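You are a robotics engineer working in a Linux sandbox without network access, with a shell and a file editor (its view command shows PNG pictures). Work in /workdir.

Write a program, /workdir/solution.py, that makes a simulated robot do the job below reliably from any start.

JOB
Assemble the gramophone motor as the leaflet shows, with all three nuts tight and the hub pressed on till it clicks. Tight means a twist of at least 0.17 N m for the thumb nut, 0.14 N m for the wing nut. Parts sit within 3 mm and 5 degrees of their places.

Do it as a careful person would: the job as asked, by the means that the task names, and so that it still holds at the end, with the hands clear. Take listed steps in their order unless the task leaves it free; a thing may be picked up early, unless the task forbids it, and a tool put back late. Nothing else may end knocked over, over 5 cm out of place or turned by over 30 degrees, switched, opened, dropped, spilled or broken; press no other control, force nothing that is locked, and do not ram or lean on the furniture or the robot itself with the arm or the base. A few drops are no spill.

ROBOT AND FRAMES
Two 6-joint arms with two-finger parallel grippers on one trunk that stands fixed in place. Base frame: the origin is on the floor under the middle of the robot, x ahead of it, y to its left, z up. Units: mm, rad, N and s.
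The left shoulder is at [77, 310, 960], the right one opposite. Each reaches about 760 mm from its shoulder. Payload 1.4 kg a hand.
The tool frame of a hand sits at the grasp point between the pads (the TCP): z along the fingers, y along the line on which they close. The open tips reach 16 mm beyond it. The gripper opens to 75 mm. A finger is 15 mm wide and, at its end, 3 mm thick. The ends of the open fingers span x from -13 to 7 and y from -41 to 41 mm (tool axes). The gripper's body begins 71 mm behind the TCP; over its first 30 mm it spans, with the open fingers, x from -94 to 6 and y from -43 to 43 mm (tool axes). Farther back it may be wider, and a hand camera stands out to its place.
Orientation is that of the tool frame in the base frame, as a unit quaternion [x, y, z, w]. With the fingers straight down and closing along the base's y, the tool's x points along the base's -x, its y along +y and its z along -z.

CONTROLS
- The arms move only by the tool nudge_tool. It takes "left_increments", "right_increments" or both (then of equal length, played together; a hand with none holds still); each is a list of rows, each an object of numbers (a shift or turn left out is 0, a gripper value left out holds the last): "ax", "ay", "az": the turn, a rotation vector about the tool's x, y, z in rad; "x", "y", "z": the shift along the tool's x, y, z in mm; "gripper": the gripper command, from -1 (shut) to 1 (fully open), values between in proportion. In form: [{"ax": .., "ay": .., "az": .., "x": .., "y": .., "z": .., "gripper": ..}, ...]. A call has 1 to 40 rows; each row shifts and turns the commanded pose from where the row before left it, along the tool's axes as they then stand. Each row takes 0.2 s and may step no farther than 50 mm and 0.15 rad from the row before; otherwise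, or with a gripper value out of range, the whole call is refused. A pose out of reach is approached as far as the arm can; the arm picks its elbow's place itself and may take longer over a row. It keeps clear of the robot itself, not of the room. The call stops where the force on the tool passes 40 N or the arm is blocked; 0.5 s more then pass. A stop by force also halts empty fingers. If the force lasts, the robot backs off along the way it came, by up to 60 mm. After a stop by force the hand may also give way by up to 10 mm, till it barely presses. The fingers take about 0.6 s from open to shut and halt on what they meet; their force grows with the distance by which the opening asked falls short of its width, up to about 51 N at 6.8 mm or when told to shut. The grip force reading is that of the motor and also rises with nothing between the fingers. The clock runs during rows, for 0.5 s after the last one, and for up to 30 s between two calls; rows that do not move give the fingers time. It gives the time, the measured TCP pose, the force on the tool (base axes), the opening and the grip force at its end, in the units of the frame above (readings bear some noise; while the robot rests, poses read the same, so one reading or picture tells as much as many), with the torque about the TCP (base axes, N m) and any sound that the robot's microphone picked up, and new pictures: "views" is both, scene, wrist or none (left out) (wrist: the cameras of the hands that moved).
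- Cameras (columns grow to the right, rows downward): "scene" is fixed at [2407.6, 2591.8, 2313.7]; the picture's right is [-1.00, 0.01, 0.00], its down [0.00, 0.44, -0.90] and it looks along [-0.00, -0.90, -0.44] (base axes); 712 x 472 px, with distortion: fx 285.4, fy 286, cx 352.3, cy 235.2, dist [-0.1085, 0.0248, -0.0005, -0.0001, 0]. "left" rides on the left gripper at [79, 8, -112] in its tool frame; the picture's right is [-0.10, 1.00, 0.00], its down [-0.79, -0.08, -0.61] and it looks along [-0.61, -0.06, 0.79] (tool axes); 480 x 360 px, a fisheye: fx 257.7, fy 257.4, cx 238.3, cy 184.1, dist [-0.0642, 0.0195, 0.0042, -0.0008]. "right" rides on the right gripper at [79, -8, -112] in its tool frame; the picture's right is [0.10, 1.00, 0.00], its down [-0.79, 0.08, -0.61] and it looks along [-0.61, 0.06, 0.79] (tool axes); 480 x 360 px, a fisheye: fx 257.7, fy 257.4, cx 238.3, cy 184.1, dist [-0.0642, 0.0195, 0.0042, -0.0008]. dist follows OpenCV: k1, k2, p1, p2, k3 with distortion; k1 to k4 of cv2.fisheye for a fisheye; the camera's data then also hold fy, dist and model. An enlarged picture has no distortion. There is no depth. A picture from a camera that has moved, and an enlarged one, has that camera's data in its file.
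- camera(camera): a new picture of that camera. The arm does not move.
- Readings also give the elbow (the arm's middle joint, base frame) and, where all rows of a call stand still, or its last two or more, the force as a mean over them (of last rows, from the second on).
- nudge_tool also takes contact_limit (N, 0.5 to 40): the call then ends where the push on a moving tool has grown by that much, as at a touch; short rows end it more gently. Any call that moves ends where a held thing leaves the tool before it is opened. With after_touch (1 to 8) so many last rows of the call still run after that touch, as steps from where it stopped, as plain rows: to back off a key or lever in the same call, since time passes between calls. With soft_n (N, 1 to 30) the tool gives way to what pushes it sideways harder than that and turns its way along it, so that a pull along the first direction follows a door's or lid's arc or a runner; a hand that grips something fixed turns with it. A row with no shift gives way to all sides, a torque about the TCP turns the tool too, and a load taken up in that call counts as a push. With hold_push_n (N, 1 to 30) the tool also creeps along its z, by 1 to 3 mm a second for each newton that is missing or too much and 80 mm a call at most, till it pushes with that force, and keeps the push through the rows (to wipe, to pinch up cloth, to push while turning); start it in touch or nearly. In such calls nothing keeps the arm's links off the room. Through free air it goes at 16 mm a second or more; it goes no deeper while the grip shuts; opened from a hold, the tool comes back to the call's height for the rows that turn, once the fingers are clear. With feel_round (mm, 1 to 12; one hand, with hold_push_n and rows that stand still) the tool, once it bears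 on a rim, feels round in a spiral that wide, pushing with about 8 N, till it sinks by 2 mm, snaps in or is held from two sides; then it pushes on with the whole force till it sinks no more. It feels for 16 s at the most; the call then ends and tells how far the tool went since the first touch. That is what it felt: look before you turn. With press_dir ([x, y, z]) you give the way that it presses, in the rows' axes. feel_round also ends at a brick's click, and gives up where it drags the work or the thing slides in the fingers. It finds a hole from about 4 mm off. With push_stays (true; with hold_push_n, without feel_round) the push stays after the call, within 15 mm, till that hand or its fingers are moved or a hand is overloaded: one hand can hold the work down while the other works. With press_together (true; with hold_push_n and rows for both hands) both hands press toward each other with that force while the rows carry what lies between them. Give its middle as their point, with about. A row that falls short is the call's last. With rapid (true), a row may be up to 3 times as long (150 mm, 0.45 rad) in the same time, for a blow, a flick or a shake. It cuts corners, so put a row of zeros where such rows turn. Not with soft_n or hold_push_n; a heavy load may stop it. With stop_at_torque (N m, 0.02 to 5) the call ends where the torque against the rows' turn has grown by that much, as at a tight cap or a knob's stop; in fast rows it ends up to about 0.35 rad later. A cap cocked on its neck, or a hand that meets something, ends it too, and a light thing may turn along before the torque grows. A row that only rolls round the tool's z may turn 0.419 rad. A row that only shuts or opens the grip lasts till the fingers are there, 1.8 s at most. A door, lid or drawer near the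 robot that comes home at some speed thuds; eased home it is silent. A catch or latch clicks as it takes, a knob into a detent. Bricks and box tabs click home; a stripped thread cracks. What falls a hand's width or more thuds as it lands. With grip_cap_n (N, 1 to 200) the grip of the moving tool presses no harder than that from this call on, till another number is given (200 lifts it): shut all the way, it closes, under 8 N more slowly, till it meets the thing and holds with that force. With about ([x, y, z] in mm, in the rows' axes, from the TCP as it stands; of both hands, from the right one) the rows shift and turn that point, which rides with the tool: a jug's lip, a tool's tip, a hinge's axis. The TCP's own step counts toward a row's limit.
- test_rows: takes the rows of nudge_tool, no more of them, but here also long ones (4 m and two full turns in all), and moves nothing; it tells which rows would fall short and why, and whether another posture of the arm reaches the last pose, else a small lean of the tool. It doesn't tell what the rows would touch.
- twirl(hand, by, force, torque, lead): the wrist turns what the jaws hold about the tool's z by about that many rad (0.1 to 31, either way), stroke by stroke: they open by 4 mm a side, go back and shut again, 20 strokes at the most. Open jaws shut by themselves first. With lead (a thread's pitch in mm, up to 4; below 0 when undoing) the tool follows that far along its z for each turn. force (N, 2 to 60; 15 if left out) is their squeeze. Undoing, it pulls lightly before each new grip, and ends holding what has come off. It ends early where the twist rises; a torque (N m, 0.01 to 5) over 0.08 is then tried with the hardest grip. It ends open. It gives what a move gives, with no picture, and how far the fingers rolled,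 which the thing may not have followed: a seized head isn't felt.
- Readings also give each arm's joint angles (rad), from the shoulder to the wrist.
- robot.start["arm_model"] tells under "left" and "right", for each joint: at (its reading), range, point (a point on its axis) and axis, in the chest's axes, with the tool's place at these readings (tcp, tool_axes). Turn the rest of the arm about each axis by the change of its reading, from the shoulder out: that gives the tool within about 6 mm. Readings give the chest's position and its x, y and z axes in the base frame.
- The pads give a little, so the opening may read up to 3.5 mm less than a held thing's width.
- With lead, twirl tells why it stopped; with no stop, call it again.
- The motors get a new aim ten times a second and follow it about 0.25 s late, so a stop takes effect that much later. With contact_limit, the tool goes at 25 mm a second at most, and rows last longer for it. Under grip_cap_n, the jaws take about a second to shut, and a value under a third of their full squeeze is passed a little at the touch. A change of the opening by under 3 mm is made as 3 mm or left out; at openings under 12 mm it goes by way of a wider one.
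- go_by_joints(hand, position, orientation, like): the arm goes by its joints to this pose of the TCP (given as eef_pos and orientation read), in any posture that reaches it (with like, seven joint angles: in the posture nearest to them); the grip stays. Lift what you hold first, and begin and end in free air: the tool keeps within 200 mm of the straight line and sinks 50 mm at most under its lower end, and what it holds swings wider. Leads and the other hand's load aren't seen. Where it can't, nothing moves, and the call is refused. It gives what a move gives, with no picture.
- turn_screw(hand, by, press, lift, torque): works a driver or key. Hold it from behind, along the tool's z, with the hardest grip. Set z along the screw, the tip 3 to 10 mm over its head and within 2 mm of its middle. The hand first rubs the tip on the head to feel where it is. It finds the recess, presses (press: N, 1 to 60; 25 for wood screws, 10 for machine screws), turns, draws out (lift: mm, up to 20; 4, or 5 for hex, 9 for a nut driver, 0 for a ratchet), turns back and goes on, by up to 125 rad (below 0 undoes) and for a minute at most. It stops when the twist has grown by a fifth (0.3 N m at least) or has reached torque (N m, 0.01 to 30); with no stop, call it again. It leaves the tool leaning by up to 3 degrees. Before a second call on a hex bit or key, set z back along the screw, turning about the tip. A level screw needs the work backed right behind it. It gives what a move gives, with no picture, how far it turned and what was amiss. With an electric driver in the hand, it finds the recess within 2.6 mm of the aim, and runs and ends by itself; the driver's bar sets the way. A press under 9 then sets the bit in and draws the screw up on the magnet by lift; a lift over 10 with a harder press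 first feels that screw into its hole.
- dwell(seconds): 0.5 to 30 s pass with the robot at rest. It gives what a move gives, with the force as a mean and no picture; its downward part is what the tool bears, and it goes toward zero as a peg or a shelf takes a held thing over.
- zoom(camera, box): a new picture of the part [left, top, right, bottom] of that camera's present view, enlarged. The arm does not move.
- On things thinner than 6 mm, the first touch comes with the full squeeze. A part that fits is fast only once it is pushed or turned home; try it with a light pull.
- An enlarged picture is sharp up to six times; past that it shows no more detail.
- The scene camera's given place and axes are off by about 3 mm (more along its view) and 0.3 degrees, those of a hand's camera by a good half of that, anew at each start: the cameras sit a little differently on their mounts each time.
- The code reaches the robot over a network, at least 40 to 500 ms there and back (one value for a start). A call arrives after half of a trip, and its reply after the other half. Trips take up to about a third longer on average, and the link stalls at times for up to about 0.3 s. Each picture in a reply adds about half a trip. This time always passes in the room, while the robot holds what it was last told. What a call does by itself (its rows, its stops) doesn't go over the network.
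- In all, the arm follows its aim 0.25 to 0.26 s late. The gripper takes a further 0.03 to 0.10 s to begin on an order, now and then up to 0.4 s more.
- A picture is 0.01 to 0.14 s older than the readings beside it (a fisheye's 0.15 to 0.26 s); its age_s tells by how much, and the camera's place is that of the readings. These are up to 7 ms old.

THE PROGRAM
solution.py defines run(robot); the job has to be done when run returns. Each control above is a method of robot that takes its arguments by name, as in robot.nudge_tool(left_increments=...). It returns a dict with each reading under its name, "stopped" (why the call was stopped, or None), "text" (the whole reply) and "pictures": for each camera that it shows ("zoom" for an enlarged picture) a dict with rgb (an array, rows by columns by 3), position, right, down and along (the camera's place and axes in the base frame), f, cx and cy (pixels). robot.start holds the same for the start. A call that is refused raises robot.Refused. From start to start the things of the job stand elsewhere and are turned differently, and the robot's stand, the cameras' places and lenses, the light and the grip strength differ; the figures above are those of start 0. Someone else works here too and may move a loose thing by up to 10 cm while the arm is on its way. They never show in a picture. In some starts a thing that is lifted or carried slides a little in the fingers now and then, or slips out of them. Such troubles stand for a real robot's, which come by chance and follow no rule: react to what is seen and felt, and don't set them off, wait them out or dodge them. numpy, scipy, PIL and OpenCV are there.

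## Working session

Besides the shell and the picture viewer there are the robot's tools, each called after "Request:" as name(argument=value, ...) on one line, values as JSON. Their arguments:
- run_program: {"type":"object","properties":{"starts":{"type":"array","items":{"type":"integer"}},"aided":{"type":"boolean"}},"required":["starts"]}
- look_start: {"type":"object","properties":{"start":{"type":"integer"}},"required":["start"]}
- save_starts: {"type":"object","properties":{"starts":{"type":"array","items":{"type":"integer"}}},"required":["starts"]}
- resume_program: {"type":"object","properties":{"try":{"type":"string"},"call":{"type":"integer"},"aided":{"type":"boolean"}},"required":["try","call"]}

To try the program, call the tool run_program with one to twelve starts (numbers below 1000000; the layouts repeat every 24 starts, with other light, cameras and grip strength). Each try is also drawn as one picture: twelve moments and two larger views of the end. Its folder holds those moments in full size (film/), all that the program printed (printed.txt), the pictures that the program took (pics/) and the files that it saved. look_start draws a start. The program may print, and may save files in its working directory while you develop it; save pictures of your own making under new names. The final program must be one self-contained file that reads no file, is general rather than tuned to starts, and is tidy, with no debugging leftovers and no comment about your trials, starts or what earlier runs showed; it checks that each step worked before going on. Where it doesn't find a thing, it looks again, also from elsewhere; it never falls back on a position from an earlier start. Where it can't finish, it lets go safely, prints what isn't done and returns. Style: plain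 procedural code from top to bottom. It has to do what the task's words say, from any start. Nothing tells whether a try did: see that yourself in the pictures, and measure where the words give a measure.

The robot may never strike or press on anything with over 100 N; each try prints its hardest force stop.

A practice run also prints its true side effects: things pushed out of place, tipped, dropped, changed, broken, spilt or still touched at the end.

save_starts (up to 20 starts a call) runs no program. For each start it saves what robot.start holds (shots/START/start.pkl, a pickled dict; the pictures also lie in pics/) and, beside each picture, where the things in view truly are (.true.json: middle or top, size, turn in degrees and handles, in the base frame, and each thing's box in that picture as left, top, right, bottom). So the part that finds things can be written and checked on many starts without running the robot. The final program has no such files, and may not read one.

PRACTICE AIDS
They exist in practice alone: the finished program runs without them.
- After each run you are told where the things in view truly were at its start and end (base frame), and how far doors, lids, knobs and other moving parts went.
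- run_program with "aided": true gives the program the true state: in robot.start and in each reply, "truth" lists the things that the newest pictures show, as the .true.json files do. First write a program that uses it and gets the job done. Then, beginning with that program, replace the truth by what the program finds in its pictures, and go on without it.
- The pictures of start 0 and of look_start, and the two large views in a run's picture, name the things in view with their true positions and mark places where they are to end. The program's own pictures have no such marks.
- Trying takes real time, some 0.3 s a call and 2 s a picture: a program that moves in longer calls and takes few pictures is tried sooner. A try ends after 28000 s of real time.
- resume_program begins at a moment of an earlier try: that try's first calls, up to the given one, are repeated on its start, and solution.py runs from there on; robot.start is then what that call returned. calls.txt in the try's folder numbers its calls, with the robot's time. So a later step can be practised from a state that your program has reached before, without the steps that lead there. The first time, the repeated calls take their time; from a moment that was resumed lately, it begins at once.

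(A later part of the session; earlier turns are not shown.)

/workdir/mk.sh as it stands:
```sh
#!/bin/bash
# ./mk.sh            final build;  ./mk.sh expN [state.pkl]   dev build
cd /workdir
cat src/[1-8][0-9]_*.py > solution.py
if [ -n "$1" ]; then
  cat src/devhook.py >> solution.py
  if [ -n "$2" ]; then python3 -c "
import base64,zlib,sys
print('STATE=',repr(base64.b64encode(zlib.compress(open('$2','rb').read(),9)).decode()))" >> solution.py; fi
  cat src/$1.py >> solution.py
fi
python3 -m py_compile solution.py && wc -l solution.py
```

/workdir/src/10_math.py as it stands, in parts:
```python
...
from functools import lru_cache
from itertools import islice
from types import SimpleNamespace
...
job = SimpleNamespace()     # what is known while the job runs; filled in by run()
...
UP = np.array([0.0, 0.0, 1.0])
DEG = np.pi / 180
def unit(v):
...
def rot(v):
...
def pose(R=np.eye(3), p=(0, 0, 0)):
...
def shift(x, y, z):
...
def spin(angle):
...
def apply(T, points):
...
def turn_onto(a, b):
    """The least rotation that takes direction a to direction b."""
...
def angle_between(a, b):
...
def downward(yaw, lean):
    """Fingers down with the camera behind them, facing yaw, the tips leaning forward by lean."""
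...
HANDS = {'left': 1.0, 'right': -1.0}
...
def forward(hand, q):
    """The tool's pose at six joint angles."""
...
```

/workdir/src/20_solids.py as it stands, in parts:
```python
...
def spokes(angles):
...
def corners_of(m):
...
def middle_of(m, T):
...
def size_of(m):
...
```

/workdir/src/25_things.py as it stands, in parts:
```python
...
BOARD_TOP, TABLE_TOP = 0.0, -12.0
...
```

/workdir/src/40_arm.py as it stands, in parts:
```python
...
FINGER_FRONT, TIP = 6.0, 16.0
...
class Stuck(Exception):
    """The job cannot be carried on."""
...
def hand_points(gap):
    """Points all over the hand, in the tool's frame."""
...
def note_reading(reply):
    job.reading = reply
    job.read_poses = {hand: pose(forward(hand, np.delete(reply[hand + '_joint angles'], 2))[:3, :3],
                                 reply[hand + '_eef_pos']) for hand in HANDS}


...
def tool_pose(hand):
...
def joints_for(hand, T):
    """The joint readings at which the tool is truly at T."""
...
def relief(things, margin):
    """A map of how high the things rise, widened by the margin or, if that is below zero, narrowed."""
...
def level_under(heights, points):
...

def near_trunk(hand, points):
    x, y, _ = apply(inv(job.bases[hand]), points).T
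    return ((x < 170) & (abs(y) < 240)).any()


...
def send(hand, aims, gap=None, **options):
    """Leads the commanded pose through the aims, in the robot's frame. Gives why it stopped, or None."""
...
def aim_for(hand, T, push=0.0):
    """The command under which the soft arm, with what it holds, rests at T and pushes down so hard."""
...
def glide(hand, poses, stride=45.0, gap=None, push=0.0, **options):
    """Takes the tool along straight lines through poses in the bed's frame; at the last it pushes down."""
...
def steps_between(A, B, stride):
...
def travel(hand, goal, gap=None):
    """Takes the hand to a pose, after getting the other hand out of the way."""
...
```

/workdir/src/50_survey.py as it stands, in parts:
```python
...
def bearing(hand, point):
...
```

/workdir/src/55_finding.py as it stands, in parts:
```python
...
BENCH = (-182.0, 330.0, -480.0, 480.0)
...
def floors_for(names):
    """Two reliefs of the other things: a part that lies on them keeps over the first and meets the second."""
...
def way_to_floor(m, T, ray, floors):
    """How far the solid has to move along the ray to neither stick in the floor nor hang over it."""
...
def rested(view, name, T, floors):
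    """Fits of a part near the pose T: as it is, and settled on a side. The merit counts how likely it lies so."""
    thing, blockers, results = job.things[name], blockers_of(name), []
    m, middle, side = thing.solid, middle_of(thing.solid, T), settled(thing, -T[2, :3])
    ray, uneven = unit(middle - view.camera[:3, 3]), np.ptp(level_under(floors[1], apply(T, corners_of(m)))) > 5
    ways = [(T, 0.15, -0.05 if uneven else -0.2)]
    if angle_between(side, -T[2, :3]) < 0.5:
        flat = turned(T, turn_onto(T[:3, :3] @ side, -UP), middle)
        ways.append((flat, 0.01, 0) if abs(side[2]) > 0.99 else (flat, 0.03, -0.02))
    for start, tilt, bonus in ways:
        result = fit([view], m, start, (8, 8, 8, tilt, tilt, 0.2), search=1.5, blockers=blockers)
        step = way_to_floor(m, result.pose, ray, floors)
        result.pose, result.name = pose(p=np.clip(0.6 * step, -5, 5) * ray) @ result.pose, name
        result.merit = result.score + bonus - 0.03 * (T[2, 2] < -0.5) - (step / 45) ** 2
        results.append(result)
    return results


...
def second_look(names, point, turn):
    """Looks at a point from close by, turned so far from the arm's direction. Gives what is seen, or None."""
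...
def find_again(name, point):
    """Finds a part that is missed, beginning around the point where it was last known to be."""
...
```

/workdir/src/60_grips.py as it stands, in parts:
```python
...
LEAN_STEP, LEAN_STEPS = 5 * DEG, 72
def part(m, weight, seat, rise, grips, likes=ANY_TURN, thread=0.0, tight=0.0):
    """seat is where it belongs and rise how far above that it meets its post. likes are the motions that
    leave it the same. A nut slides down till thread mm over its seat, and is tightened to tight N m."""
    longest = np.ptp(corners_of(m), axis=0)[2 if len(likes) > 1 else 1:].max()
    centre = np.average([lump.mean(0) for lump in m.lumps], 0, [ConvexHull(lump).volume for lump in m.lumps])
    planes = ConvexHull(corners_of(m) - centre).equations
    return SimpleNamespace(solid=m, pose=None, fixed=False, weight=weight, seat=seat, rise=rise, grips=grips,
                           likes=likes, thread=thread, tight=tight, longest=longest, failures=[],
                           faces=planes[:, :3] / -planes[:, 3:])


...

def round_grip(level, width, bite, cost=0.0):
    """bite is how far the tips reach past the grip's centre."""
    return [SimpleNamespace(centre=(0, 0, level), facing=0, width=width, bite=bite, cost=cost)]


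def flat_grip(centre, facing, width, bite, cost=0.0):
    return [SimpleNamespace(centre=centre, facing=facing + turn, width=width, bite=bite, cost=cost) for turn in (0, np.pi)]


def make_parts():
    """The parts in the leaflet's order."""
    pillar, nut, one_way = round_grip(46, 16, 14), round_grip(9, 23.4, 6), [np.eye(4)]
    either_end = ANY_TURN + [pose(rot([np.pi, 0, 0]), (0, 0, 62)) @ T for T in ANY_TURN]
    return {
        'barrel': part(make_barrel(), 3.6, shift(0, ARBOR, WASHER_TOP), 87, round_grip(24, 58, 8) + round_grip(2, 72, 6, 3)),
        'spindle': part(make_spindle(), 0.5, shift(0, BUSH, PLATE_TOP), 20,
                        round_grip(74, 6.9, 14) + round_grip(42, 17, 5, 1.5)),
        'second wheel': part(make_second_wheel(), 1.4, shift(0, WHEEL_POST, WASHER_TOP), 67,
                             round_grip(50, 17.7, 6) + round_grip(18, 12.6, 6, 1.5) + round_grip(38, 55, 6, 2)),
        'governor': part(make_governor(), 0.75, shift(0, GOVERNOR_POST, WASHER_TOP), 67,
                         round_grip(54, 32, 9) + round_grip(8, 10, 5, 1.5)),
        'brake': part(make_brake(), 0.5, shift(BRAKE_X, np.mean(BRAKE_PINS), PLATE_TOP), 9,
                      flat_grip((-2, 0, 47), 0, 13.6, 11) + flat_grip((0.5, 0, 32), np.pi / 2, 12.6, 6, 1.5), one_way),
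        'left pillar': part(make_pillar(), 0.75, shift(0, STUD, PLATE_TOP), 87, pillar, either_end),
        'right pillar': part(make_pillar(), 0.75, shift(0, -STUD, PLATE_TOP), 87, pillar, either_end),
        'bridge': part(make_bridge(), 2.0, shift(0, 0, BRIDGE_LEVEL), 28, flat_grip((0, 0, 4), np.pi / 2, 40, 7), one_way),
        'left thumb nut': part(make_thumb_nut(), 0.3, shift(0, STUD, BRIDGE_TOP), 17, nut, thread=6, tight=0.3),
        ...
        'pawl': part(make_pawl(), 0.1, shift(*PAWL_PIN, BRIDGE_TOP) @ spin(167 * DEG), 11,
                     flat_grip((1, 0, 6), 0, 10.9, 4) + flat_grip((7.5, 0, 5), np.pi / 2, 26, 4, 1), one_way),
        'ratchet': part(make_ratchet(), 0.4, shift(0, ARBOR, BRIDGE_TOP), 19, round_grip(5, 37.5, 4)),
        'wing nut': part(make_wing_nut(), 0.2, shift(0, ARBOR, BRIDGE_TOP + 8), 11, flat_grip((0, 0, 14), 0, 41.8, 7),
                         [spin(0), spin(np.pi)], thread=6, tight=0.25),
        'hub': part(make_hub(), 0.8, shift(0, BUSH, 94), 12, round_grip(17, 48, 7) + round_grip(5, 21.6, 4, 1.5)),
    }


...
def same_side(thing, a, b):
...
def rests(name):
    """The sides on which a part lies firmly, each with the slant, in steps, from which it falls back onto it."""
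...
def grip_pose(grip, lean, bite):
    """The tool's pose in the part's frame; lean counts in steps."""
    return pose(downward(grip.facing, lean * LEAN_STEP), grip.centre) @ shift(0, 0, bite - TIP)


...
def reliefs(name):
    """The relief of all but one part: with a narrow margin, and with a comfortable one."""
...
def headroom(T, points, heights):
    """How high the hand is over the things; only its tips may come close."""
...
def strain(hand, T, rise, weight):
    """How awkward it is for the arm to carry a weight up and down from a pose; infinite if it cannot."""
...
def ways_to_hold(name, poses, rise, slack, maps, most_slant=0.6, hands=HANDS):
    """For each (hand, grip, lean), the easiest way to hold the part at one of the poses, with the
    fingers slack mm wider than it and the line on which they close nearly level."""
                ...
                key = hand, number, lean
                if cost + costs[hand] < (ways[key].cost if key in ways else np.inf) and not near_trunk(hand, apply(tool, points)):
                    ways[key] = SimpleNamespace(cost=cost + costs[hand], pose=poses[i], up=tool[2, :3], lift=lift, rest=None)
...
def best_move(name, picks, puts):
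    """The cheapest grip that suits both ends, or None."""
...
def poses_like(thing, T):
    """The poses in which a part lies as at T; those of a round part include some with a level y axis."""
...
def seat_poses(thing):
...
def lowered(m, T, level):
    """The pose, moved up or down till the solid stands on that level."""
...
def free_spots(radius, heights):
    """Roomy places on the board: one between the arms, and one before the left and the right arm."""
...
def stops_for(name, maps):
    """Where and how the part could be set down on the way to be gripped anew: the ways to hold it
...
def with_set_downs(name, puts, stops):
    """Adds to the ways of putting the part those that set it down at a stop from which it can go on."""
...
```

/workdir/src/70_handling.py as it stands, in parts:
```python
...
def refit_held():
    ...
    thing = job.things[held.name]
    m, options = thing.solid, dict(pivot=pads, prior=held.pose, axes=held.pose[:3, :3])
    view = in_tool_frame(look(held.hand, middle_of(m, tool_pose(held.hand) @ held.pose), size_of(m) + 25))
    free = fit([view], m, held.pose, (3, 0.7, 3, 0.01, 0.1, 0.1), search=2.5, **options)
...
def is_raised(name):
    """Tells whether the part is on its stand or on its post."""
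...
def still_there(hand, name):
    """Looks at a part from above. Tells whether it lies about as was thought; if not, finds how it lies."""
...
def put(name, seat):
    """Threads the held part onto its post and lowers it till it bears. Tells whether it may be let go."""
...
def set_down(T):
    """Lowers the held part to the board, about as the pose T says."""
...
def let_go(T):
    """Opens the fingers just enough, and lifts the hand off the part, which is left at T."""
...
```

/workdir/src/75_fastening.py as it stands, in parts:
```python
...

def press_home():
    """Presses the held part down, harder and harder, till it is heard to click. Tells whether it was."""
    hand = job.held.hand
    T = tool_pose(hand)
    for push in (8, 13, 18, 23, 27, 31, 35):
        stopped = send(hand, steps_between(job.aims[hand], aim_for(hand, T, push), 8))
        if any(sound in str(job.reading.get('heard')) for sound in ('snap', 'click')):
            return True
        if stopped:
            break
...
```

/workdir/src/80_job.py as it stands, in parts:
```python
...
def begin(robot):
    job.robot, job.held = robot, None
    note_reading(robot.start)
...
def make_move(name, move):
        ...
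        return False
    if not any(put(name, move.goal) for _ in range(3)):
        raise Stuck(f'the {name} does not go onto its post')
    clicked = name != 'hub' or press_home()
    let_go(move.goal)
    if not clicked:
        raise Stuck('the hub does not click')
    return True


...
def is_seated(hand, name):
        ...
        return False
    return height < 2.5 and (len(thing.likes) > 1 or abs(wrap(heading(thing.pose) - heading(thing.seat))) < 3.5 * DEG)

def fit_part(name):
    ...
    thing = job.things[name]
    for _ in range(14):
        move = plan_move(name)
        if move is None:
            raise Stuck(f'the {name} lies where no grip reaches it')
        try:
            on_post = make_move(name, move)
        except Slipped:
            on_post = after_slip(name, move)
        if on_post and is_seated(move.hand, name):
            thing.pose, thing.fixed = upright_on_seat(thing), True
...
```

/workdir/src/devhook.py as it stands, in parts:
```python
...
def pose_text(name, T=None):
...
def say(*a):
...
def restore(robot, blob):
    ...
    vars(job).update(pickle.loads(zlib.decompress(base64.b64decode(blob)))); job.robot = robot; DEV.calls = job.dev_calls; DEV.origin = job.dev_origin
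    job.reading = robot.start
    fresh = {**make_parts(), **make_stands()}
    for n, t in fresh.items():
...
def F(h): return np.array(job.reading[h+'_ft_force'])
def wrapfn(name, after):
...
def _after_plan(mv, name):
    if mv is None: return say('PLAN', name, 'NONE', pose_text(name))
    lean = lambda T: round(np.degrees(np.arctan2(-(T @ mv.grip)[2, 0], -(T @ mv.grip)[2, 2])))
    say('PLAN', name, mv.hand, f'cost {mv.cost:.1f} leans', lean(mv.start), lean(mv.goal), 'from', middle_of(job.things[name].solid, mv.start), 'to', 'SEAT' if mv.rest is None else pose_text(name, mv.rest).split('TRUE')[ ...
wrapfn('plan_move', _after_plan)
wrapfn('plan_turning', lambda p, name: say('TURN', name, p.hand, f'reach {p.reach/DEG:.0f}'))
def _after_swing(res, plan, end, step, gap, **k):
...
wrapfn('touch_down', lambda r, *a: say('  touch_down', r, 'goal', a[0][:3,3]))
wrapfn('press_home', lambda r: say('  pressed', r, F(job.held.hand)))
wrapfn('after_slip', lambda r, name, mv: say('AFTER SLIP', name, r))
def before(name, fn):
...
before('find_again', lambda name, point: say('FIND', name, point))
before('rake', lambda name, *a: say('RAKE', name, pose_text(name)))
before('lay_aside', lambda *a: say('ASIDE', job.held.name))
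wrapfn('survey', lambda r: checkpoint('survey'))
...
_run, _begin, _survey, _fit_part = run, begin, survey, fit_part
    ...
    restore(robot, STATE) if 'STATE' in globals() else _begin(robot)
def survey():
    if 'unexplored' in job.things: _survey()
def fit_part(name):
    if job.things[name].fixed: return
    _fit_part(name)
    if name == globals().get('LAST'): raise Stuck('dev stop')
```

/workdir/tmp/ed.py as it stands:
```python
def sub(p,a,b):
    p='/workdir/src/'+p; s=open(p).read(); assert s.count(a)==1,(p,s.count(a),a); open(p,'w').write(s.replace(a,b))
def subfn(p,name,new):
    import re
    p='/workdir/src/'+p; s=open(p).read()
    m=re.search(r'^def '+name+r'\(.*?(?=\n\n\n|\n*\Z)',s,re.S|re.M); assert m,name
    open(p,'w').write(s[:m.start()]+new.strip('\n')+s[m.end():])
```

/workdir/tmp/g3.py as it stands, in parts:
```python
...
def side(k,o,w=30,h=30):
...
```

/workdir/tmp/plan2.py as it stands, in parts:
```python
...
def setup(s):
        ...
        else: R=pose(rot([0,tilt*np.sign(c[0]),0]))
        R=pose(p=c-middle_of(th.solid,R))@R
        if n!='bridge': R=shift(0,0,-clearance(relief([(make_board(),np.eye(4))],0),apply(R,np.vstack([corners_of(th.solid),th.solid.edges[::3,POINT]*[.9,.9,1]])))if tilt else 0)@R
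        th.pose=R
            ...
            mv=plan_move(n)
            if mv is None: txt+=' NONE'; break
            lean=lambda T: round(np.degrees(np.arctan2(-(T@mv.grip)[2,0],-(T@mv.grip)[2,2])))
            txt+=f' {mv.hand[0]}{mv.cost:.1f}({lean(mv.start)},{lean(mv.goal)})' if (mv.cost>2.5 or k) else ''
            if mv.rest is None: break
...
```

```bash
cd /workdir && python3 - <<'E'
exec(open('tmp/ed.py').read())
subfn('60_grips.py','round_grip','''
def round_grip(level, width, bite, cost=0.0):
    """bite is how far the tips reach past the grip's centre."""
    return [SimpleNamespace(centre=(0, 0, level), turn=np.eye(3), width=width, bite=bite, cost=cost)]
''')
subfn('60_grips.py','flat_grip','''
def flat_grip(centre, closing, width, bite, cost=0.0):
    """closing names the part's axis along which the fingers close."""
    axis = np.eye(3)['xyz'.index(closing)]
    return [SimpleNamespace(centre=centre, turn=turn_onto((0, 1, 0), way * axis), width=width, bite=bite, cost=cost)
            for way in (1, -1)]
''')
sub('60_grips.py',"flat_grip((-2, 0, 47), 0, 13.6, 11) + flat_grip((0.5, 0, 32), np.pi / 2, 12.6, 6, 1.5)","flat_grip((-2, 0, 47), 'y', 13.6, 11) + flat_grip((0.5, 0, 32), 'x', 12.6, 6, 1.5)")
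sub('60_grips.py',"flat_grip((0, 0, 4), np.pi / 2, 40, 7)","flat_grip((0, 0, 4), 'x', 40, 7)")
sub('60_grips.py',"flat_grip((1, 0, 6), 0, 10.9, 4) + flat_grip((7.5, 0, 5), np.pi / 2, 26, 4, 1), one_way),",
"""flat_grip((1, 0, 6), 'y', 10.9, 4) + flat_grip((7.5, 0, 5), 'x', 26, 4, 1)
                     + flat_grip((14, 0.5, 6), 'y', 7, 4, 2.5) + flat_grip((1, 0, 5), 'z', 10, 3, 2)
                     + flat_grip((13, 0.5, 5), 'z', 10, 3, 2), one_way),""")
sub('60_grips.py',"""11, flat_grip((0, 0, 14), 0, 41.8, 7),
                         [spin(0), spin(np.pi)], thread=6, tight=0.25),""","""11,
                         flat_grip((0, 0, 14), 'y', 41.8, 7) + flat_grip((5.5, 0, 5.75), 'z', 11.5, 3, 2),
                         [spin(0), spin(np.pi)], thread=6, tight=0.25),""")
sub('60_grips.py',"pose(downward(grip.facing, lean * LEAN_STEP), grip.centre)","pose(grip.turn @ downward(0, lean * LEAN_STEP), grip.centre)")
sub('60_grips.py',"not near_trunk(hand, apply(tool, points))","not near_trunk(hand, tool, points)")
subfn('40_arm.py','near_trunk','''
def near_trunk(hand, T, points):
    """Tells whether the robot would keep its hand from a pose, to spare its own trunk."""
    return apply(forward(hand, joints_for(hand, T)), points)[:, 0].min() < 166
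''')
sub('70_handling.py',"""    m, options = thing.solid, dict(pivot=pads, prior=held.pose, axes=held.pose[:3, :3])
""","""    axes = rot([0, np.arctan2(held.pose[0, 2], held.pose[2, 2]), 0])
    m, options = thing.solid, dict(pivot=pads, prior=held.pose, axes=axes)
""")
s=open('tmp/plan2.py').read()
s=s.replace("""        R=pose(p=c-middle_of(th.solid,R))@R
""","""        if n=='wing nut' and c[2]<5 and abs(t['tilt']-90)<12:
            span=R[:3,1]*np.sign(R[0,1]); R=pose(rot(unit(np.cross(span,UP))*np.arcsin((c[2]+10)/21)))@R; tilt=0
        R=pose(p=c-middle_of(th.solid,R))@R
""")
s=s.replace("txt+=f' {mv.hand[0]}{mv.cost:.1f}({lean(mv.start)},{lean(mv.goal)})'","txt+=f' {mv.hand[0]}{mv.cost:.1f}w{mv.width:.0f}({lean(mv.start)},{lean(mv.goal)})'")
open('tmp/plan2.py','w').write(s)
E
export OMP_NUM_THREADS=1; (python3 tmp/plan2.py 0 1 2 3 4 5 6 7 8 9 10 11 > tmp/o1.txt 2>&1 &) ; python3 tmp/plan2.py 12 13 14 15 16 17 18 19 20 21 22 23 > tmp/o2.txt 2>&1; sleep 15; cat tmp/o1.txt tmp/o2.txt | sed 's/| turn [^|]*//g'
```

```text
0 -35.0 19s turn l104/12/5.7 | pawl l4.5w26(-5,-5) | ratche l4.2w38(40,40) | wing n r9.8w42(10,10) l5.2w42(45,-45) 
1 -35.0 32s barrel l5.5w58(35,35) l1.1w58(20,20) | pawl l5.4w11(0,0) r2.4w11(15,15) | wing n l12.5w12(12,-1) l5.2w42(45,-45) | hub l2.8w48(40,40)
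2 -85.0 12s barrel l2.5w58(25,25) | bridge l3.0w40(35,35) | pawl r3.2w11(10,10) | ratche l2.8w38(30,30) | wing n l5.2w42(40,-50) 
3 -35.0 13s turn l104/12/5.7 | pawl r4.6w26(20,20) | ratche NONE | wing n l5.7w42(-25,65) 
4 -135.0 10s barrel l6.3w58(38,40) r1.0w58(10,10) | bridge l4.1w40(40,40) | ratche l2.6w38(30,30) | wing n l4.6w42(40,-50) | hub r2.6w48(35,35)
5 -85.0 28s bridge l3.0w40(35,35) | pawl l5.2w11(15,15) r2.0w11(10,10) | wing n r9.7w42(10,10) l5.3w42(45,-45) | hub l2.7w48(40,40)
6 15.0 29s Lpilla r3.4w16(35,35) | pawl NONE | ratche l3.5w38(40,40) | wing n r11.3w42(25,15) l5.2w42(40,-50) 
7 -35.0 13s turn l104/12/5.7 | pawl NONE | ratche l3.7w38(40,40) | wing n l4.8w42(40,-50) | hub l2.8w48(40,40)
8 -35.0 15s Lthumb l13.0w23(45,-35) l4.5w23(-35,55) | pawl l2.7w11(20,20) | wing n r9.4w42(20,-40) r1.4w42(20,20) 
9 -35.0 11s turn l104/12/5.7 | pawl r2.9w11(20,20) | ratche NONE | wing n r5.1w42(-30,60) 
10 -35.0 27s turn l104/12/5.7 | pawl r11.5w7(-5,-5) l2.3w11(20,20) | wing n l12.5w12(9,-1) l5.2w42(45,-45) 
12 -85.0 23s barrel l6.0w58(33,40) r1.0w58(15,15) | bridge l3.0w40(35,35) | pawl r4.1w26(5,5) | wing n l12.8w12(17,-14) l5.4w42(45,-45) | hub l2.9w48(40,40)
13 -35.0 6s turn l104/12/5.7 | ratche l3.0w38(35,35) | wing n l4.8w42(-35,55) 
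14 15.0 28s Lpilla r3.4w16(35,35) | pawl l5.6w26(5,5) | ratche l4.4w38(40,40) | wing n r10.1w42(15,15) l5.2w42(40,-50) 
15 -35.0 9s barrel l5.6w58(35,35) l1.1w58(20,20) | pawl r2.8w11(15,15) | wing n l4.4w42(40,-50) | hub r2.9w48(40,40)
16 65.0 19s brake r2.5w14(25,25) | Lpilla l2.7w16(40,40) | pawl l4.0w26(0,0) | wing n l10.5w42(10,10) l5.7w42(40,-50) 
17 -35.0 21s turn l104/12/5.7 | Rthumb r2.9w23(16,-35) | pawl r11.6w11(50,40) l2.7w11(20,20) | ratche l4.7w38(27,50) | wing n r5.4w42(45,-45) 
18 65.0 5s brake r2.5w14(25,25) | Lpilla l2.7w16(40,40) | wing n l4.4w42(40,-50) 
19 -35.0 12s turn l104/12/5.7 | pawl r3.3w11(25,25) | wing n r5.0w42(45,-45) | hub l2.6w48(35,35)
20 -85.0 8s bridge l3.0w40(35,35) | ratche l5.5w38(45,45) | wing n r3.0w42(39,-35) | hub r2.5w48(35,35)
21 -35.0 28s turn l104/12/5.7 | pawl l10.3w7(15,15) l2.3w11(20,20) | wing n r11.8w42(2,-25) r6.4w42(-25,65) | hub l2.7w48(40,40)
22 -35.0 29s turn l104/12/5.7 | pawl r8.6w26(-35,55) | ratche l5.0w38(27,50) | wing n l12.8w12(3,-11) l5.2w42(45,-45) | hub r2.9w48(40,40)
23 -35.0 13s turn l104/12/5.7 | pawl r3.6w11(15,15) | wing n r5.1w42(-35,55) 
```

```bash
cd /workdir && python3 - <<'E'
exec(open('tmp/ed.py').read())
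sub('10_math.py',"from itertools import islice","from itertools import islice, product")
subfn('60_grips.py','plan_move','''
def on_floor(name, T):
    """The pose, moved up or down till the part lies on what is under it."""
    return shift(0, 0, np.clip(way_to_floor(job.things[name].solid, T, UP, floors_for([name])), -15, 15)) @ T


def plan_move(name):
    """The next move that brings the part nearer to its seat: straight there, or to a stop on the way."""
    thing, maps = job.things[name], reliefs(name)
    picks = ways_to_hold(name, poses_like(thing, thing.pose if is_raised(name) else on_floor(name, thing.pose)), 45, 12, maps)
    puts = ways_to_hold(name, seat_poses(thing), thing.rise + 14, 8, maps)
    move = best_move(name, picks, puts)
    if picks and (move is None or move.cost > 5):
        stops = stops_for(name, maps)
        for _ in range(4):
            puts = with_set_downs(name, puts, stops)
        move = best_move(name, picks, puts)
    return move


def ways_to_drag(name, maps):
    """Level shifts that take a part over free ground to where it can be gripped, the best first."""
    thing, ways = job.things[name], []
    corners = apply(thing.pose, corners_of(thing.solid))
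    for length, direction in product((15, 30, 55), spokes(np.arange(8) * np.pi / 4)):
        path = corners + np.linspace(8, length, 8)[:, None, None] * direction
        if path[..., 0].min() > BENCH[0] and level_under(maps[0], path).max() < corners[:, 2].min() + 4:
            there = on_floor(name, pose(p=length * direction) @ thing.pose)
            picks = ways_to_hold(name, poses_like(thing, there), 45, 12, maps)
            ways += [(min(pick.cost for pick in picks.values()) + length / 100, length * direction)] if picks else []
    return [way for _, way in sorted(ways, key=lambda way: way[0])]


def plan_drag(name):
    """How the shut fingertips can bear on a part and draw it to a better place, or None."""
    thing, maps, points, plans = job.things[name], reliefs(name), hand_points(0.0), []
    top, tips = apply(thing.pose, thing.centre), points[points[:, 2] == TIP]
    top[2] = level_under(relief([(thing.solid, thing.pose)], 2), top)
    for way in ways_to_drag(name, maps):
        for hand, turn, lean, roll in product(HANDS, np.linspace(-1.2, 1.2, 5), (0, 0.35, 0.6, 0.75, 0.9), (0, -1.2, 1.2)):
            R = downward(bearing(hand, top) + turn, lean) @ rot([0, 0, roll])
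            lowest = tips[tips @ R[2] < (tips @ R[2]).min() + 0.5].mean(0)
            ends = [pose(R, top - 2 * unit(way) - R @ lowest + share * way) for share in (0, 1)]
            cost = max(strain(hand, T, 35, 0) for T in ends) + 2 * lean
            if cost < np.inf and all(headroom(T, points, maps[0]) > 0 and not near_trunk(hand, T, points) for T in ends):
                plans.append(SimpleNamespace(cost=cost, hand=hand, tool=ends[0], way=way))
        if plans:
            break
    return min(plans, key=lambda plan: plan.cost, default=None)
''')
sub('60_grips.py',"longest=longest, failures=[],","longest=longest, centre=centre, failures=[],")
s=open('src/70_handling.py').read().rstrip('\n')
s+='''


def drag(name):
    """Draws a part that no grip reaches to a better place, under the shut fingertips."""
    thing = job.things[name]
    planned = thing.pose = on_floor(name, thing.pose)
    plan = plan_drag(name)
    if plan is None:
        raise Stuck(f'the {name} lies where no grip reaches it')
    travel(plan.hand, plan.tool @ shift(0, 0, -45), gap=0)
    if still_there(plan.hand, name):
        start = pose(p=middle_of(thing.solid, thing.pose) - middle_of(thing.solid, planned)) @ plan.tool
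        glide(plan.hand, [shift(0, 0, 10) @ start, start], stride=6, push=2.5)
        send(plan.hand, steps_between(job.aims[plan.hand], aim_for(plan.hand, pose(p=plan.way) @ start, 2.5), 4))
        thing.pose = pose(p=plan.way) @ thing.pose
        glide(plan.hand, [tool_pose(plan.hand), shift(0, 0, 40) @ tool_pose(plan.hand)], stride=10)


def lay_aside():
    """Sets the held part down as it is, on a free spot of the board."""
    held, thing = job.held, job.things[job.held.name]
    spot = np.r_[free_spots(size_of(thing.solid) / 2, reliefs(held.name)[0])[1 if held.hand == 'left' else 2], 0]
    T = tool_pose(held.hand) @ held.pose
    T = pose(rot((bearing(held.hand, spot) - bearing(held.hand, T[:3, 3])) * UP) @ T[:3, :3], spot)
    T = lowered(thing.solid, T, BOARD_TOP)
    set_down(T)
    let_go(T)
'''
open('src/70_handling.py','w').write(s+'\n\n')
subfn('80_job.py','lay_aside','XXX')
sub('80_job.py',"XXX\n\n\n","")
sub('80_job.py',"""    if not any(put(name, move.goal) for _ in range(3)):
        raise Stuck(f'the {name} does not go onto its post')
    clicked = name != 'hub' or press_home()
    let_go(move.goal)
    if not clicked:
        raise Stuck('the hub does not click')
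    return True
""","""    job.clicked = False
    if not (put(name, move.goal) or put(name, move.goal)):
        lay_aside()
        return False
    if name == 'hub':
        press_home()
    let_go(move.goal)
    return True
""")
sub('80_job.py',"""    return height < 2.5 and (len""","""    if name == 'hub' and not job.clicked:
        return False
    return height < 2.5 and (len""")
sub('80_job.py',"job.robot, job.held = robot, None","job.robot, job.held, job.clicked = robot, None, False")
sub('80_job.py',"""        if move is None:
            raise Stuck(f'the {name} lies where no grip reaches it')
""","""        if move is None:
            look_again(name, 0.5 * (-1) ** attempt)
            move = plan_move(name)
        if move is None:
            drag(name)
            continue
""")
sub('80_job.py',"for _ in range(14):","for attempt in range(16):")
sub('55_finding.py',"def survey():",'''def look_again(name, turn):
    """Makes sure of how a part lies, from another side."""
    thing = job.things[name]
    middle = middle_of(thing.solid, thing.pose)
    result = second_look([name], middle, turn)
    if result is None:
        find_again(name, middle)
    else:
        thing.pose = result.pose


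def survey():''')
sub('40_arm.py',"""    job.reading = reply
""","""    job.reading = reply
    job.clicked |= any(sound in str(reply.get('heard')) for sound in ('snap', 'click'))
""")
subfn('75_fastening.py','press_home','''
def press_home():
    """Presses the held part down, harder and harder, till it is heard to click."""
    hand = job.held.hand
    T = tool_pose(hand)
    for push in (8, 13, 18, 23, 27, 31, 35):
        if job.clicked or send(hand, steps_between(job.aims[hand], aim_for(hand, T, push), 8)):
            break
''')
sub('55_finding.py',"""        ways.append((flat, 0.01, 0) if abs(side[2]) > 0.99 else (flat, 0.03, -0.02))
""","""        shaky = not any(slant > 0 and same_side(thing, side, rest) for rest, slant in rests(name))
        ways.append((flat, 0.01, -0.08 * shaky) if abs(side[2]) > 0.99 else (flat, 0.03, -0.02 - 0.08 * shaky))
""")
sub('devhook.py',"before('rake', lambda name, *a: say('RAKE', name, pose_text(name)))","""before('drag', lambda name, *a: say('RAKE', name, pose_text(name)))
wrapfn('plan_drag', lambda p, name: say('  drag plan', p and (p.hand, p.way, p.cost, p.tool[:3, 2], p.tool[:3, 0])))
wrapfn('drag', lambda r, name: say('  dragged', pose_text(name)))""")
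sub('devhook.py',"say('  pressed', r, F(job.held.hand))","say('  pressed', job.clicked, F(job.held.hand))")
sub('devhook.py',"""    _fit_part(name)
    if name ==""","""    try:
        _fit_part(name)
    except Stuck as e:
        if name not in ('pawl', 'ratchet', 'wing nut', 'left thumb nut', 'right thumb nut'): raise
        print('SKIPPED', name, e)
        if job.held is not None: lay_aside()
    if name ==""")
sub('devhook.py',"    job.reading = robot.start\n","    job.reading = robot.start; job.clicked = getattr(job, 'clicked', False)\n")
s=open('tmp/plan2.py').read()
s=s.replace("            if mv is None: txt+=' NONE'; break\n","""            if mv is None:
                th.pose=on_floor(n,th.pose); p=plan_drag(n)
                if p is None: txt+=' NONE'; break
                txt+=f' DRAG{p.hand[0]}{p.cost:.1f}{p.way[:2].round()}slant{angle_between(p.tool[:3,2],-UP)/DEG:.0f}'; th.pose=pose(p=p.way)@th.pose; continue
""")
open('tmp/plan2.py','w').write(s)
E
export OMP_NUM_THREADS=1; (python3 tmp/plan2.py 3 6 11 > tmp/o1.txt 2>&1 &) ; python3 tmp/plan2.py 9 7 > tmp/o2.txt 2>&1; sleep 25; cat tmp/o1.txt tmp/o2.txt | sed 's/| turn [^|]*//g'
```

```text
3 -35.0 14s turn l104/12/5.7 | pawl r4.6w26(20,20) | ratche DRAGl2.1[-30.   0.]slant43 l3.1w38(35,35) | wing n l5.7w42(-25,65) 
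6 15.0 36s Lpilla r3.4w16(35,35) | pawl DRAGl0.2[-11. -11.]slant0 l12.4w26(50,-30) l1.9w11(15,15) | ratche l3.5w38(40,40) | wing n r11.3w42(25,15) l5.2w42(40,-50) 
11 15.0 9s barrel l5.4w58(35,35) l0.8w58(15,15) | Lpilla r3.4w16(35,35) | pawl l4.2w26(-5,-5) | wing n l4.3w42(40,-50) 
9 -35.0 16s turn l104/12/5.7 | pawl r2.9w11(20,20) | ratche DRAGl2.5[-55.   0.]slant52 l3.4w38(40,40) | wing n r5.1w42(-30,60) 
7 -35.0 23s turn l104/12/5.7 | pawl DRAGr0.3[ 21. -21.]slant0 r10.9w26(40,-35) r2.3w11(15,15) | ratche l3.7w38(40,40) | wing n l4.8w42(40,-50) | hub l2.8w48(40,40)
```

```bash
cd /workdir && ./mk.sh full && cp -r src old/src_037
```

```text
2457 solution.py
```

Request:
run_program(starts=[54,55,57,51,49,56,69,68,50,66,63,61], aided=true)

```text
start 54: the program ran to its end; ended at 1525 s after 684 calls; force stops 0; side effects: none; picture: runs/037_start54/film.png
truly, at the start (base frame, mm): spring barrel middle [574.0, 250.0, 768.0], turned -11.0 degrees; second wheel middle [570.0, -170.0, 788.0], turned -90.0 degrees; turntable spindle middle [570.0, -320.0, 805.0], turned -90.0 degrees; governor middle [570.0, -250.0, 789.0], turned -90.0 degrees; speed brake middle [497.0, -310.0, 790.0], turned -90.0 degrees; pillar middle [490.0, -185.0, 791.0], turned -90.0 degrees; pillar middle [490.0, -245.0, 791.0], turned -90.0 degrees; motor bridge middle [475.0, 283.0, 771.0], turned -90.0 degrees; pawl middle [311.0, 13.0, 743.0], turned -77.0 degrees; ratchet wheel middle [689.0, 275.0, 744.0], turned 91.0 degrees; thumb nut middle [367.0, -255.0, 759.0], turned 0.0 degrees; thumb nut middle [313.0, 177.0, 750.0], turned 157.0 degrees; wing nut middle [371.0, 99.0, 760.0], turned -80.0 degrees; turntable hub middle [581.0, 164.0, 768.0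], turned -78.0 degrees; motor bed middle [465.0, 15.0, 804.0], turned -90.0 degrees; bridge rest middle [475.0, 283.0, 757.0], turned -90.0 degrees
truly, at the end (base frame, mm): spring barrel middle [465.0, 65.0, 786.0], turned -72.0 degrees; second wheel middle [465.0, 20.0, 798.0], turned -33.0 degrees; turntable spindle middle [465.0, -16.0, 813.0], turned -59.0 degrees; governor middle [465.0, -44.0, 799.0], turned -14.0 degrees; speed brake middle [436.0, -44.0, 798.0], turned -90.0 degrees; pillar middle [465.0, 115.0, 799.0], turned -81.0 degrees; pillar middle [465.0, -85.0, 799.0], turned 160.0 degrees; motor bridge middle [465.0, 16.0, 839.0], turned -90.0 degrees; pawl middle [311.0, 13.0, 743.0], turned -77.0 degrees; ratchet wheel middle [465.0, 65.0, 842.0], turned 55.0 degrees; thumb nut middle [465.0, -85.0, 845.0], turned 20.0 degrees; thumb nut middle [465.0, 115.0, 845.0], turned 85.0 degrees; wing nut middle [465.0, 65.0, 857.0], turned -60.0 degrees; turntable hub middle [465.0, -16.0, 861.0], turned -110.0 degrees; bridge rest middle [475.0, 283.0, 757.0], turned -90.0 degrees; peg board middle [530.0, -245.0, 767.0], turned -90.0 degrees
hub left cost 1.4 leans 20 20 from [116.69 148.26  15.76] to SEAT
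[657 t=1484 r=4316/3633]   travel left miss [-1.1  1.7 -3.6 -0.4  0.2  0.5] gap 67.7 
[658 t=1484 r=4317/3634]   ov210 identify left ['hub'] [116.69 148.26  15.76] -> True (hub merit 0.65 score 0.65 [117.2 149.4  16. ] head -11 tilt 1 TRUE [116. 149.  16.] d [-1. -0. -0.] yaw -78.0 tilt 0)
[660 t=1487 r=4320/3637]   ov211 refit left hub score 0.70/859 moved [-0.6 -0.3  0.6  0.3  0.9 -0. ] [116.6 149.1  16.6] head -14 tilt 0 TRUE [116. 149.  16.] d [-1. -0. -1.] yaw -78.0 tilt 0
[661 t=1489 r=4322/3638]     steer drop 0.0 miss [-0.7  2.3 -1.1 -0.1  0.5  0.4] z 27.2 slack 3.4 Fz 0.7
[662 t=1490 r=4322/3639]     steer drop 0.0 miss [-0.4 -0.9  0.7  0.  -0.   0.2] z 25.4 slack 2.4 Fz 0.0
[664 t=1494 r=4330/3647]   took hub True gap 46.4 grip force 56.1
[665 t=1497 r=4334/3650]   travel left miss [ 0.6  0.2  3.4 -0.5 -0.5  0.2] gap 46.4 weight 2.1
[666 t=1497 r=4335/3651]   ov212 held hub True score 0.56 moved [-0.2 -0.1 -0.1 -0.1  0.2  0. ] gap 46.4 [ -0.9 -31.5 132.5] head -45 tilt 1 TRUE [  0. -31. 131.] d [ 1.  1. -1.] yaw -109.0 tilt 1
[667 t=1497 r=4337/3652]   ov213 bed_offset left score 0.62/945 moved [-1.3 -0.1  2.  -0.  -0.4 -0.1] 
[668 t=1500 r=4339/3655]     steer drop 0.0 miss [-0.5 -0.7  1.6 -0.1 -0.4  0.2] z 140.0 slack -5.2 Fz -1.2
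[669 t=1500 r=4340/3656]   ov214 bed_offset left score 0.62/944 moved [ 0.3  0.3  0.2 -0.1 -0.   0.1] 
[670 t=1501 r=4342/3657]     steer drop 4.8 miss [ 0.5 -0.8  4.  -0.2 -0.   0.3] z 136.1 slack -4.3 Fz 0.1
[671 t=1502 r=4343/3659]     steer drop 0.8 miss [ 0.9 -0.4  1.2 -0.1  0.1  0.3] z 134.9 slack -4.7 Fz -1.5
[672 t=1503 r=4345/3660]     steer drop 0.3 miss [ 0.7 -0.6 -0.2 -0.1  0.1  0.3] z 135.1 slack -4.2 Fz -1.3
[673 t=1504 r=4346/3661]     steer drop 0.3 miss [ 0.2  0.1 -0.8  0.1  0.1 -0.2] z 135.9 slack -3.0 Fz -2.7
[674 t=1506 r=4349/3665]     steer drop 7.1 miss [ 0.2 -0.6  9.1  0.  -0.3 -0.2] z 126.8 slack 1.6 Fz 0.0
[674 t=1506 r=4349/3665]   touch_down True goal [ -4.06 -27.71 120.79]
[675 t=1508 r=4355/3670]   lowered, height -1.5
[678 t=1512 r=4374/3690] HEARD snap
[678 t=1514 r=4374/3690]   pressed True [ 0.1 -0.2 16.4]
[682 t=1519 r=4390/3705]   ov215 bed_offset left score 0.61/986 moved [-1.5  0.1  1.9 -0.  -0.4 -0.1] 
[683 t=1519 r=4392/3706]   ov216 HEIGHT hub -2.5 score 0.69 [  1.6 -31.7 107.5] head -45 tilt 1 TRUE [  0. -31. 109.] d [-2.  1.  1.] yaw -110.0 tilt 0
[683 t=1519 r=4392/3706] checkpoint hub
The motor is assembled.

start 55: the program ran to its end; ended at 1376 s after 681 calls; force stops 0; side effects: none; picture: runs/037_start55/film.png
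truly, at the start (base frame, mm): spring barrel middle [599.0, 173.0, 768.0], turned 8.0 degrees; second wheel middle [570.0, -220.0, 788.0], turned -90.0 degrees; turntable spindle middle [570.0, -370.0, 805.0], turned -90.0 degrees; governor middle [570.0, -300.0, 789.0], turned -90.0 degrees; speed brake middle [497.0, -360.0, 790.0], turned -90.0 degrees; pillar middle [490.0, -235.0, 791.0], turned -90.0 degrees; pillar middle [490.0, -295.0, 791.0], turned -90.0 degrees; motor bridge middle [475.0, 233.0, 771.0], turned -90.0 degrees; pawl middle [316.0, 19.0, 745.0], turned 81.0 degrees; ratchet wheel middle [699.0, 238.0, 744.0], turned 111.0 degrees; thumb nut middle [364.0, 135.0, 759.0], turned -159.0 degrees; thumb nut middle [409.0, -283.0, 759.0], turned -120.0 degrees; wing nut middle [406.0, 175.0, 760.0], turned -2.0 degrees; turntable hub middle [590.0, 2.0, 768.0], turned 57.0 degrees; bridge rest middle [475.0, 233.0, 757.0], turned -90.0 degrees; motor bed middle [465.0, -35.0, 804.0], turned -90.0 degrees
truly, at the end (base frame, mm): spring barrel middle [465.0, 15.0, 786.0], turned -63.0 degrees; second wheel middle [464.0, -30.0, 798.0], turned -36.0 degrees; turntable spindle middle [465.0, -66.0, 813.0], turned -44.0 degrees; governor middle [464.0, -94.0, 799.0], turned -15.0 degrees; speed brake middle [436.0, -94.0, 798.0], turned -89.0 degrees; pillar middle [465.0, 65.0, 799.0], turned -39.0 degrees; pillar middle [465.0, -136.0, 799.0], turned -128.0 degrees; motor bridge middle [465.0, -35.0, 839.0], turned -90.0 degrees; pawl middle [316.0, 19.0, 745.0], turned 81.0 degrees; ratchet wheel middle [465.0, 15.0, 842.0], turned 42.0 degrees; thumb nut middle [465.0, 65.0, 845.0], turned -167.0 degrees; thumb nut middle [464.0, -135.0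, 845.0], turned -6.0 degrees; wing nut middle [465.0, 15.0, 857.0], turned 61.0 degrees; turntable hub middle [465.0, -66.0, 861.0], turned 60.0 degrees; bridge rest middle [476.0, 234.0, 757.0], turned -90.0 degrees; peg board middle [529.0, -295.0, 767.0], turned -90.0 degrees
32 r=4185/3574]   ov197 HEIGHT wing nut 0.6 score 0.53 [  1.   49.3 105.1] head -29 tilt 0 TRUE [  0.  50. 105.] d [-1.  1. -0.] yaw 61.0 tilt 0
[654 t=1332 r=4185/3574] checkpoint wing nut
[654 t=1332 r=4186/3574] PLAN hub left cost 2.3 leans 35 35 from [128.65  37.86  16.12] to SEAT
[655 t=1336 r=4188/3576]   travel left miss [-1.2  1.3 -3.4 -0.1  0.   0.1] gap 67.7 
[656 t=1336 r=4189/3576]   ov198 identify left ['hub'] [128.65  37.86  16.12] -> True (hub merit 0.61 score 0.66 [127.   37.9  16.6] head -45 tilt 0 TRUE [125.  37.  16.] d [-2. -1. -1.] yaw 57.0 tilt 0)
[658 t=1339 r=4192/3579]   ov199 refit left hub score 0.70/847 moved [-1.6 -1.8  0.7  0.  -0.1  0. ] [125.4  36.1  17.3] head -49 tilt 0 TRUE [125.  37.  16.] d [-0.  1. -1.] yaw 57.0 tilt 0
[659 t=1340 r=4193/3580]     steer drop 0.0 miss [ 0.4 -0.6 -1.8  0.2 -0.1  0. ] z 27.5 slack 4.3 Fz 0.5
[660 t=1342 r=4194/3581]     steer drop 0.0 miss [ 0.2 -0.6 -1.2 -0.1  0.   0.1] z 26.8 slack 5.1 Fz 0.9
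[662 t=1345 r=4203/3590]   took hub True gap 46.6 grip force 58.4
[663 t=1348 r=4205/3592]   travel left miss [-0.  -1.   2.8 -0.8 -0.9  0.6] gap 46.6 weight 2.5
[664 t=1348 r=4206/3593]   ov200 held hub True score 0.58 moved [-0.1 -0.1 -0.   0.1 -0.1 -0.1] gap 46.6 [ -0.6 -30.2 133. ] head -46 tilt 1 TRUE [ -1. -29. 131.] d [-0.  1. -2.] yaw 61.0 tilt 1
[665 t=1348 r=4208/3594]   ov201 bed_offset left score 0.53/1201 moved [-0.5 -0.5  2.3  0.1 -0.4  0.2] 
[666 t=1350 r=4210/3596]     steer drop 0.0 miss [-0.6 -0.3 -0.7  0.4 -0.1  0.1] z 143.1 slack -2.7 Fz -1.5
[667 t=1350 r=4211/3597]   ov202 bed_offset left score 0.53/1239 moved [-0.3  0.  -0.2  0.   0.  -0. ] 
[668 t=1352 r=4212/3598]     steer drop 6.0 miss [-0.7 -0.6  4.9  0.2  0.2 -0.2] z 138.2 slack -1.7 Fz 1.0
[669 t=1352 r=4213/3599]     steer drop 2.4 miss [ 0.4  0.3  0.4  0.2  0.2 -0.1] z 137.8 slack 0.3 Fz -0.5
[670 t=1355 r=4219/3605]     steer drop 8.5 miss [ 1.5 -0.8 13.5 -0.6 -0.1 -0.1] z 124.2 slack 4.6 Fz -1.3
[670 t=1355 r=4219/3605]   touch_down True goal [ -5.14 -27.13 121.25]
[671 t=1356 r=4226/3612]   lowered, height -0.6
[675 t=1363 r=4256/3642] HEARD snap
[675 t=1365 r=4256/3642]   pressed True [ 1.7 -0.5 20.3]
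[679 t=1371 r=4274/3659]   ov203 bed_offset left score 0.54/964 moved [-0.2  0.6  1.3 -0.  -0.4  0.1] 
[680 t=1371 r=4275/3660]   ov204 HEIGHT hub -0.9 score 0.68 [  0.9 -31.8 109.1] head -45 tilt 0 TRUE [  0. -31. 109.] d [-1.  1. -0.] yaw 60.0 tilt 0
[680 t=1371 r=4275/3660] checkpoint hub
The motor is assembled.

start 57: the program ran to its end; ended at 1259 s after 621 calls; force stops 0; side effects: none; picture: runs/037_start57/film.png
truly, at the start (base frame, mm): spring barrel middle [570.0, 165.0, 768.0], turned -90.0 degrees; second wheel middle [570.0, -220.0, 788.0], turned -90.0 degrees; turntable spindle middle [570.0, -370.0, 805.0], turned -90.0 degrees; governor middle [570.0, -300.0, 789.0], turned -90.0 degrees; speed brake middle [497.0, -360.0, 790.0], turned -90.0 degrees; pillar middle [490.0, -235.0, 791.0], turned -90.0 degrees; pillar middle [490.0, -295.0, 791.0], turned -90.0 degrees; motor bridge middle [475.0, 233.0, 771.0], turned -90.0 degrees; pawl middle [370.0, 135.0, 757.0], turned 3.0 degrees; ratchet wheel middle [745.0, 270.0, 744.0], turned 108.0 degrees; thumb nut middle [395.0, -352.0, 759.0], turned 158.0 degrees; thumb nut middle [314.0, 136.0, 750.0], turned 12.0 degrees; wing nut middle [354.0, -177.0, 760.0], turned -125.0 degrees; turntable hub middle [613.0, 49.0, 768.0], turned -24.0 degrees; bridge rest middle [475.0, 233.0, 757.0], turned -90.0 degrees; peg board middle [530.0, -295.0, 767.0], turned -90.0 degrees
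truly, at the end (base frame, mm): spring barrel middle [465.0, 15.0, 786.0], turned -139.0 degrees; second wheel middle [465.0, -30.0, 798.0], turned -35.0 degrees; turntable spindle middle [465.0, -66.0, 813.0], turned -46.0 degrees; governor middle [465.0, -94.0, 799.0], turned -15.0 degrees; speed brake middle [436.0, -95.0, 798.0], turned -90.0 degrees; pillar middle [465.0, 65.0, 799.0], turned -16.0 degrees; pillar middle [464.0, -135.0, 799.0], turned -149.0 degrees; motor bridge middle [465.0, -36.0, 839.0], turned -90.0 degrees; pawl middle [469.0, -12.0, 843.0], turned -88.0 degrees; ratchet wheel middle [800.0, 224.0, 744.0], turned 107.0 degrees; thumb nut middle [465.0, -135.0, 845.0], turned -176.0 degrees; thumb nut middle [465.0, 65.0, 845.0], turned -80.0 degrees; wing nut middle [465.0, 15.0, 857.0], turned 120.0 degrees; turntable hub middle [613.0, 49.0, 768.0], turned -24.0 degrees; peg board middle [529.0, -295.0, 767.0], turned -90.0 degrees; bridge rest middle [475.0, 233.0, 757.0], turned -90.0 degrees
ad 139 tilt 30 TRUE [148.  84.  16.] d [-2. 14. 17.] yaw -24.0 tilt 0)
[607 t=1233 r=3914/3402] FIND hub [149.97  82.61  16.22]
[608 t=1237 r=3917/3405]   travel left miss [-0.5 -2.2 -1.7  0.3  0.4  0.7] gap 74.7 
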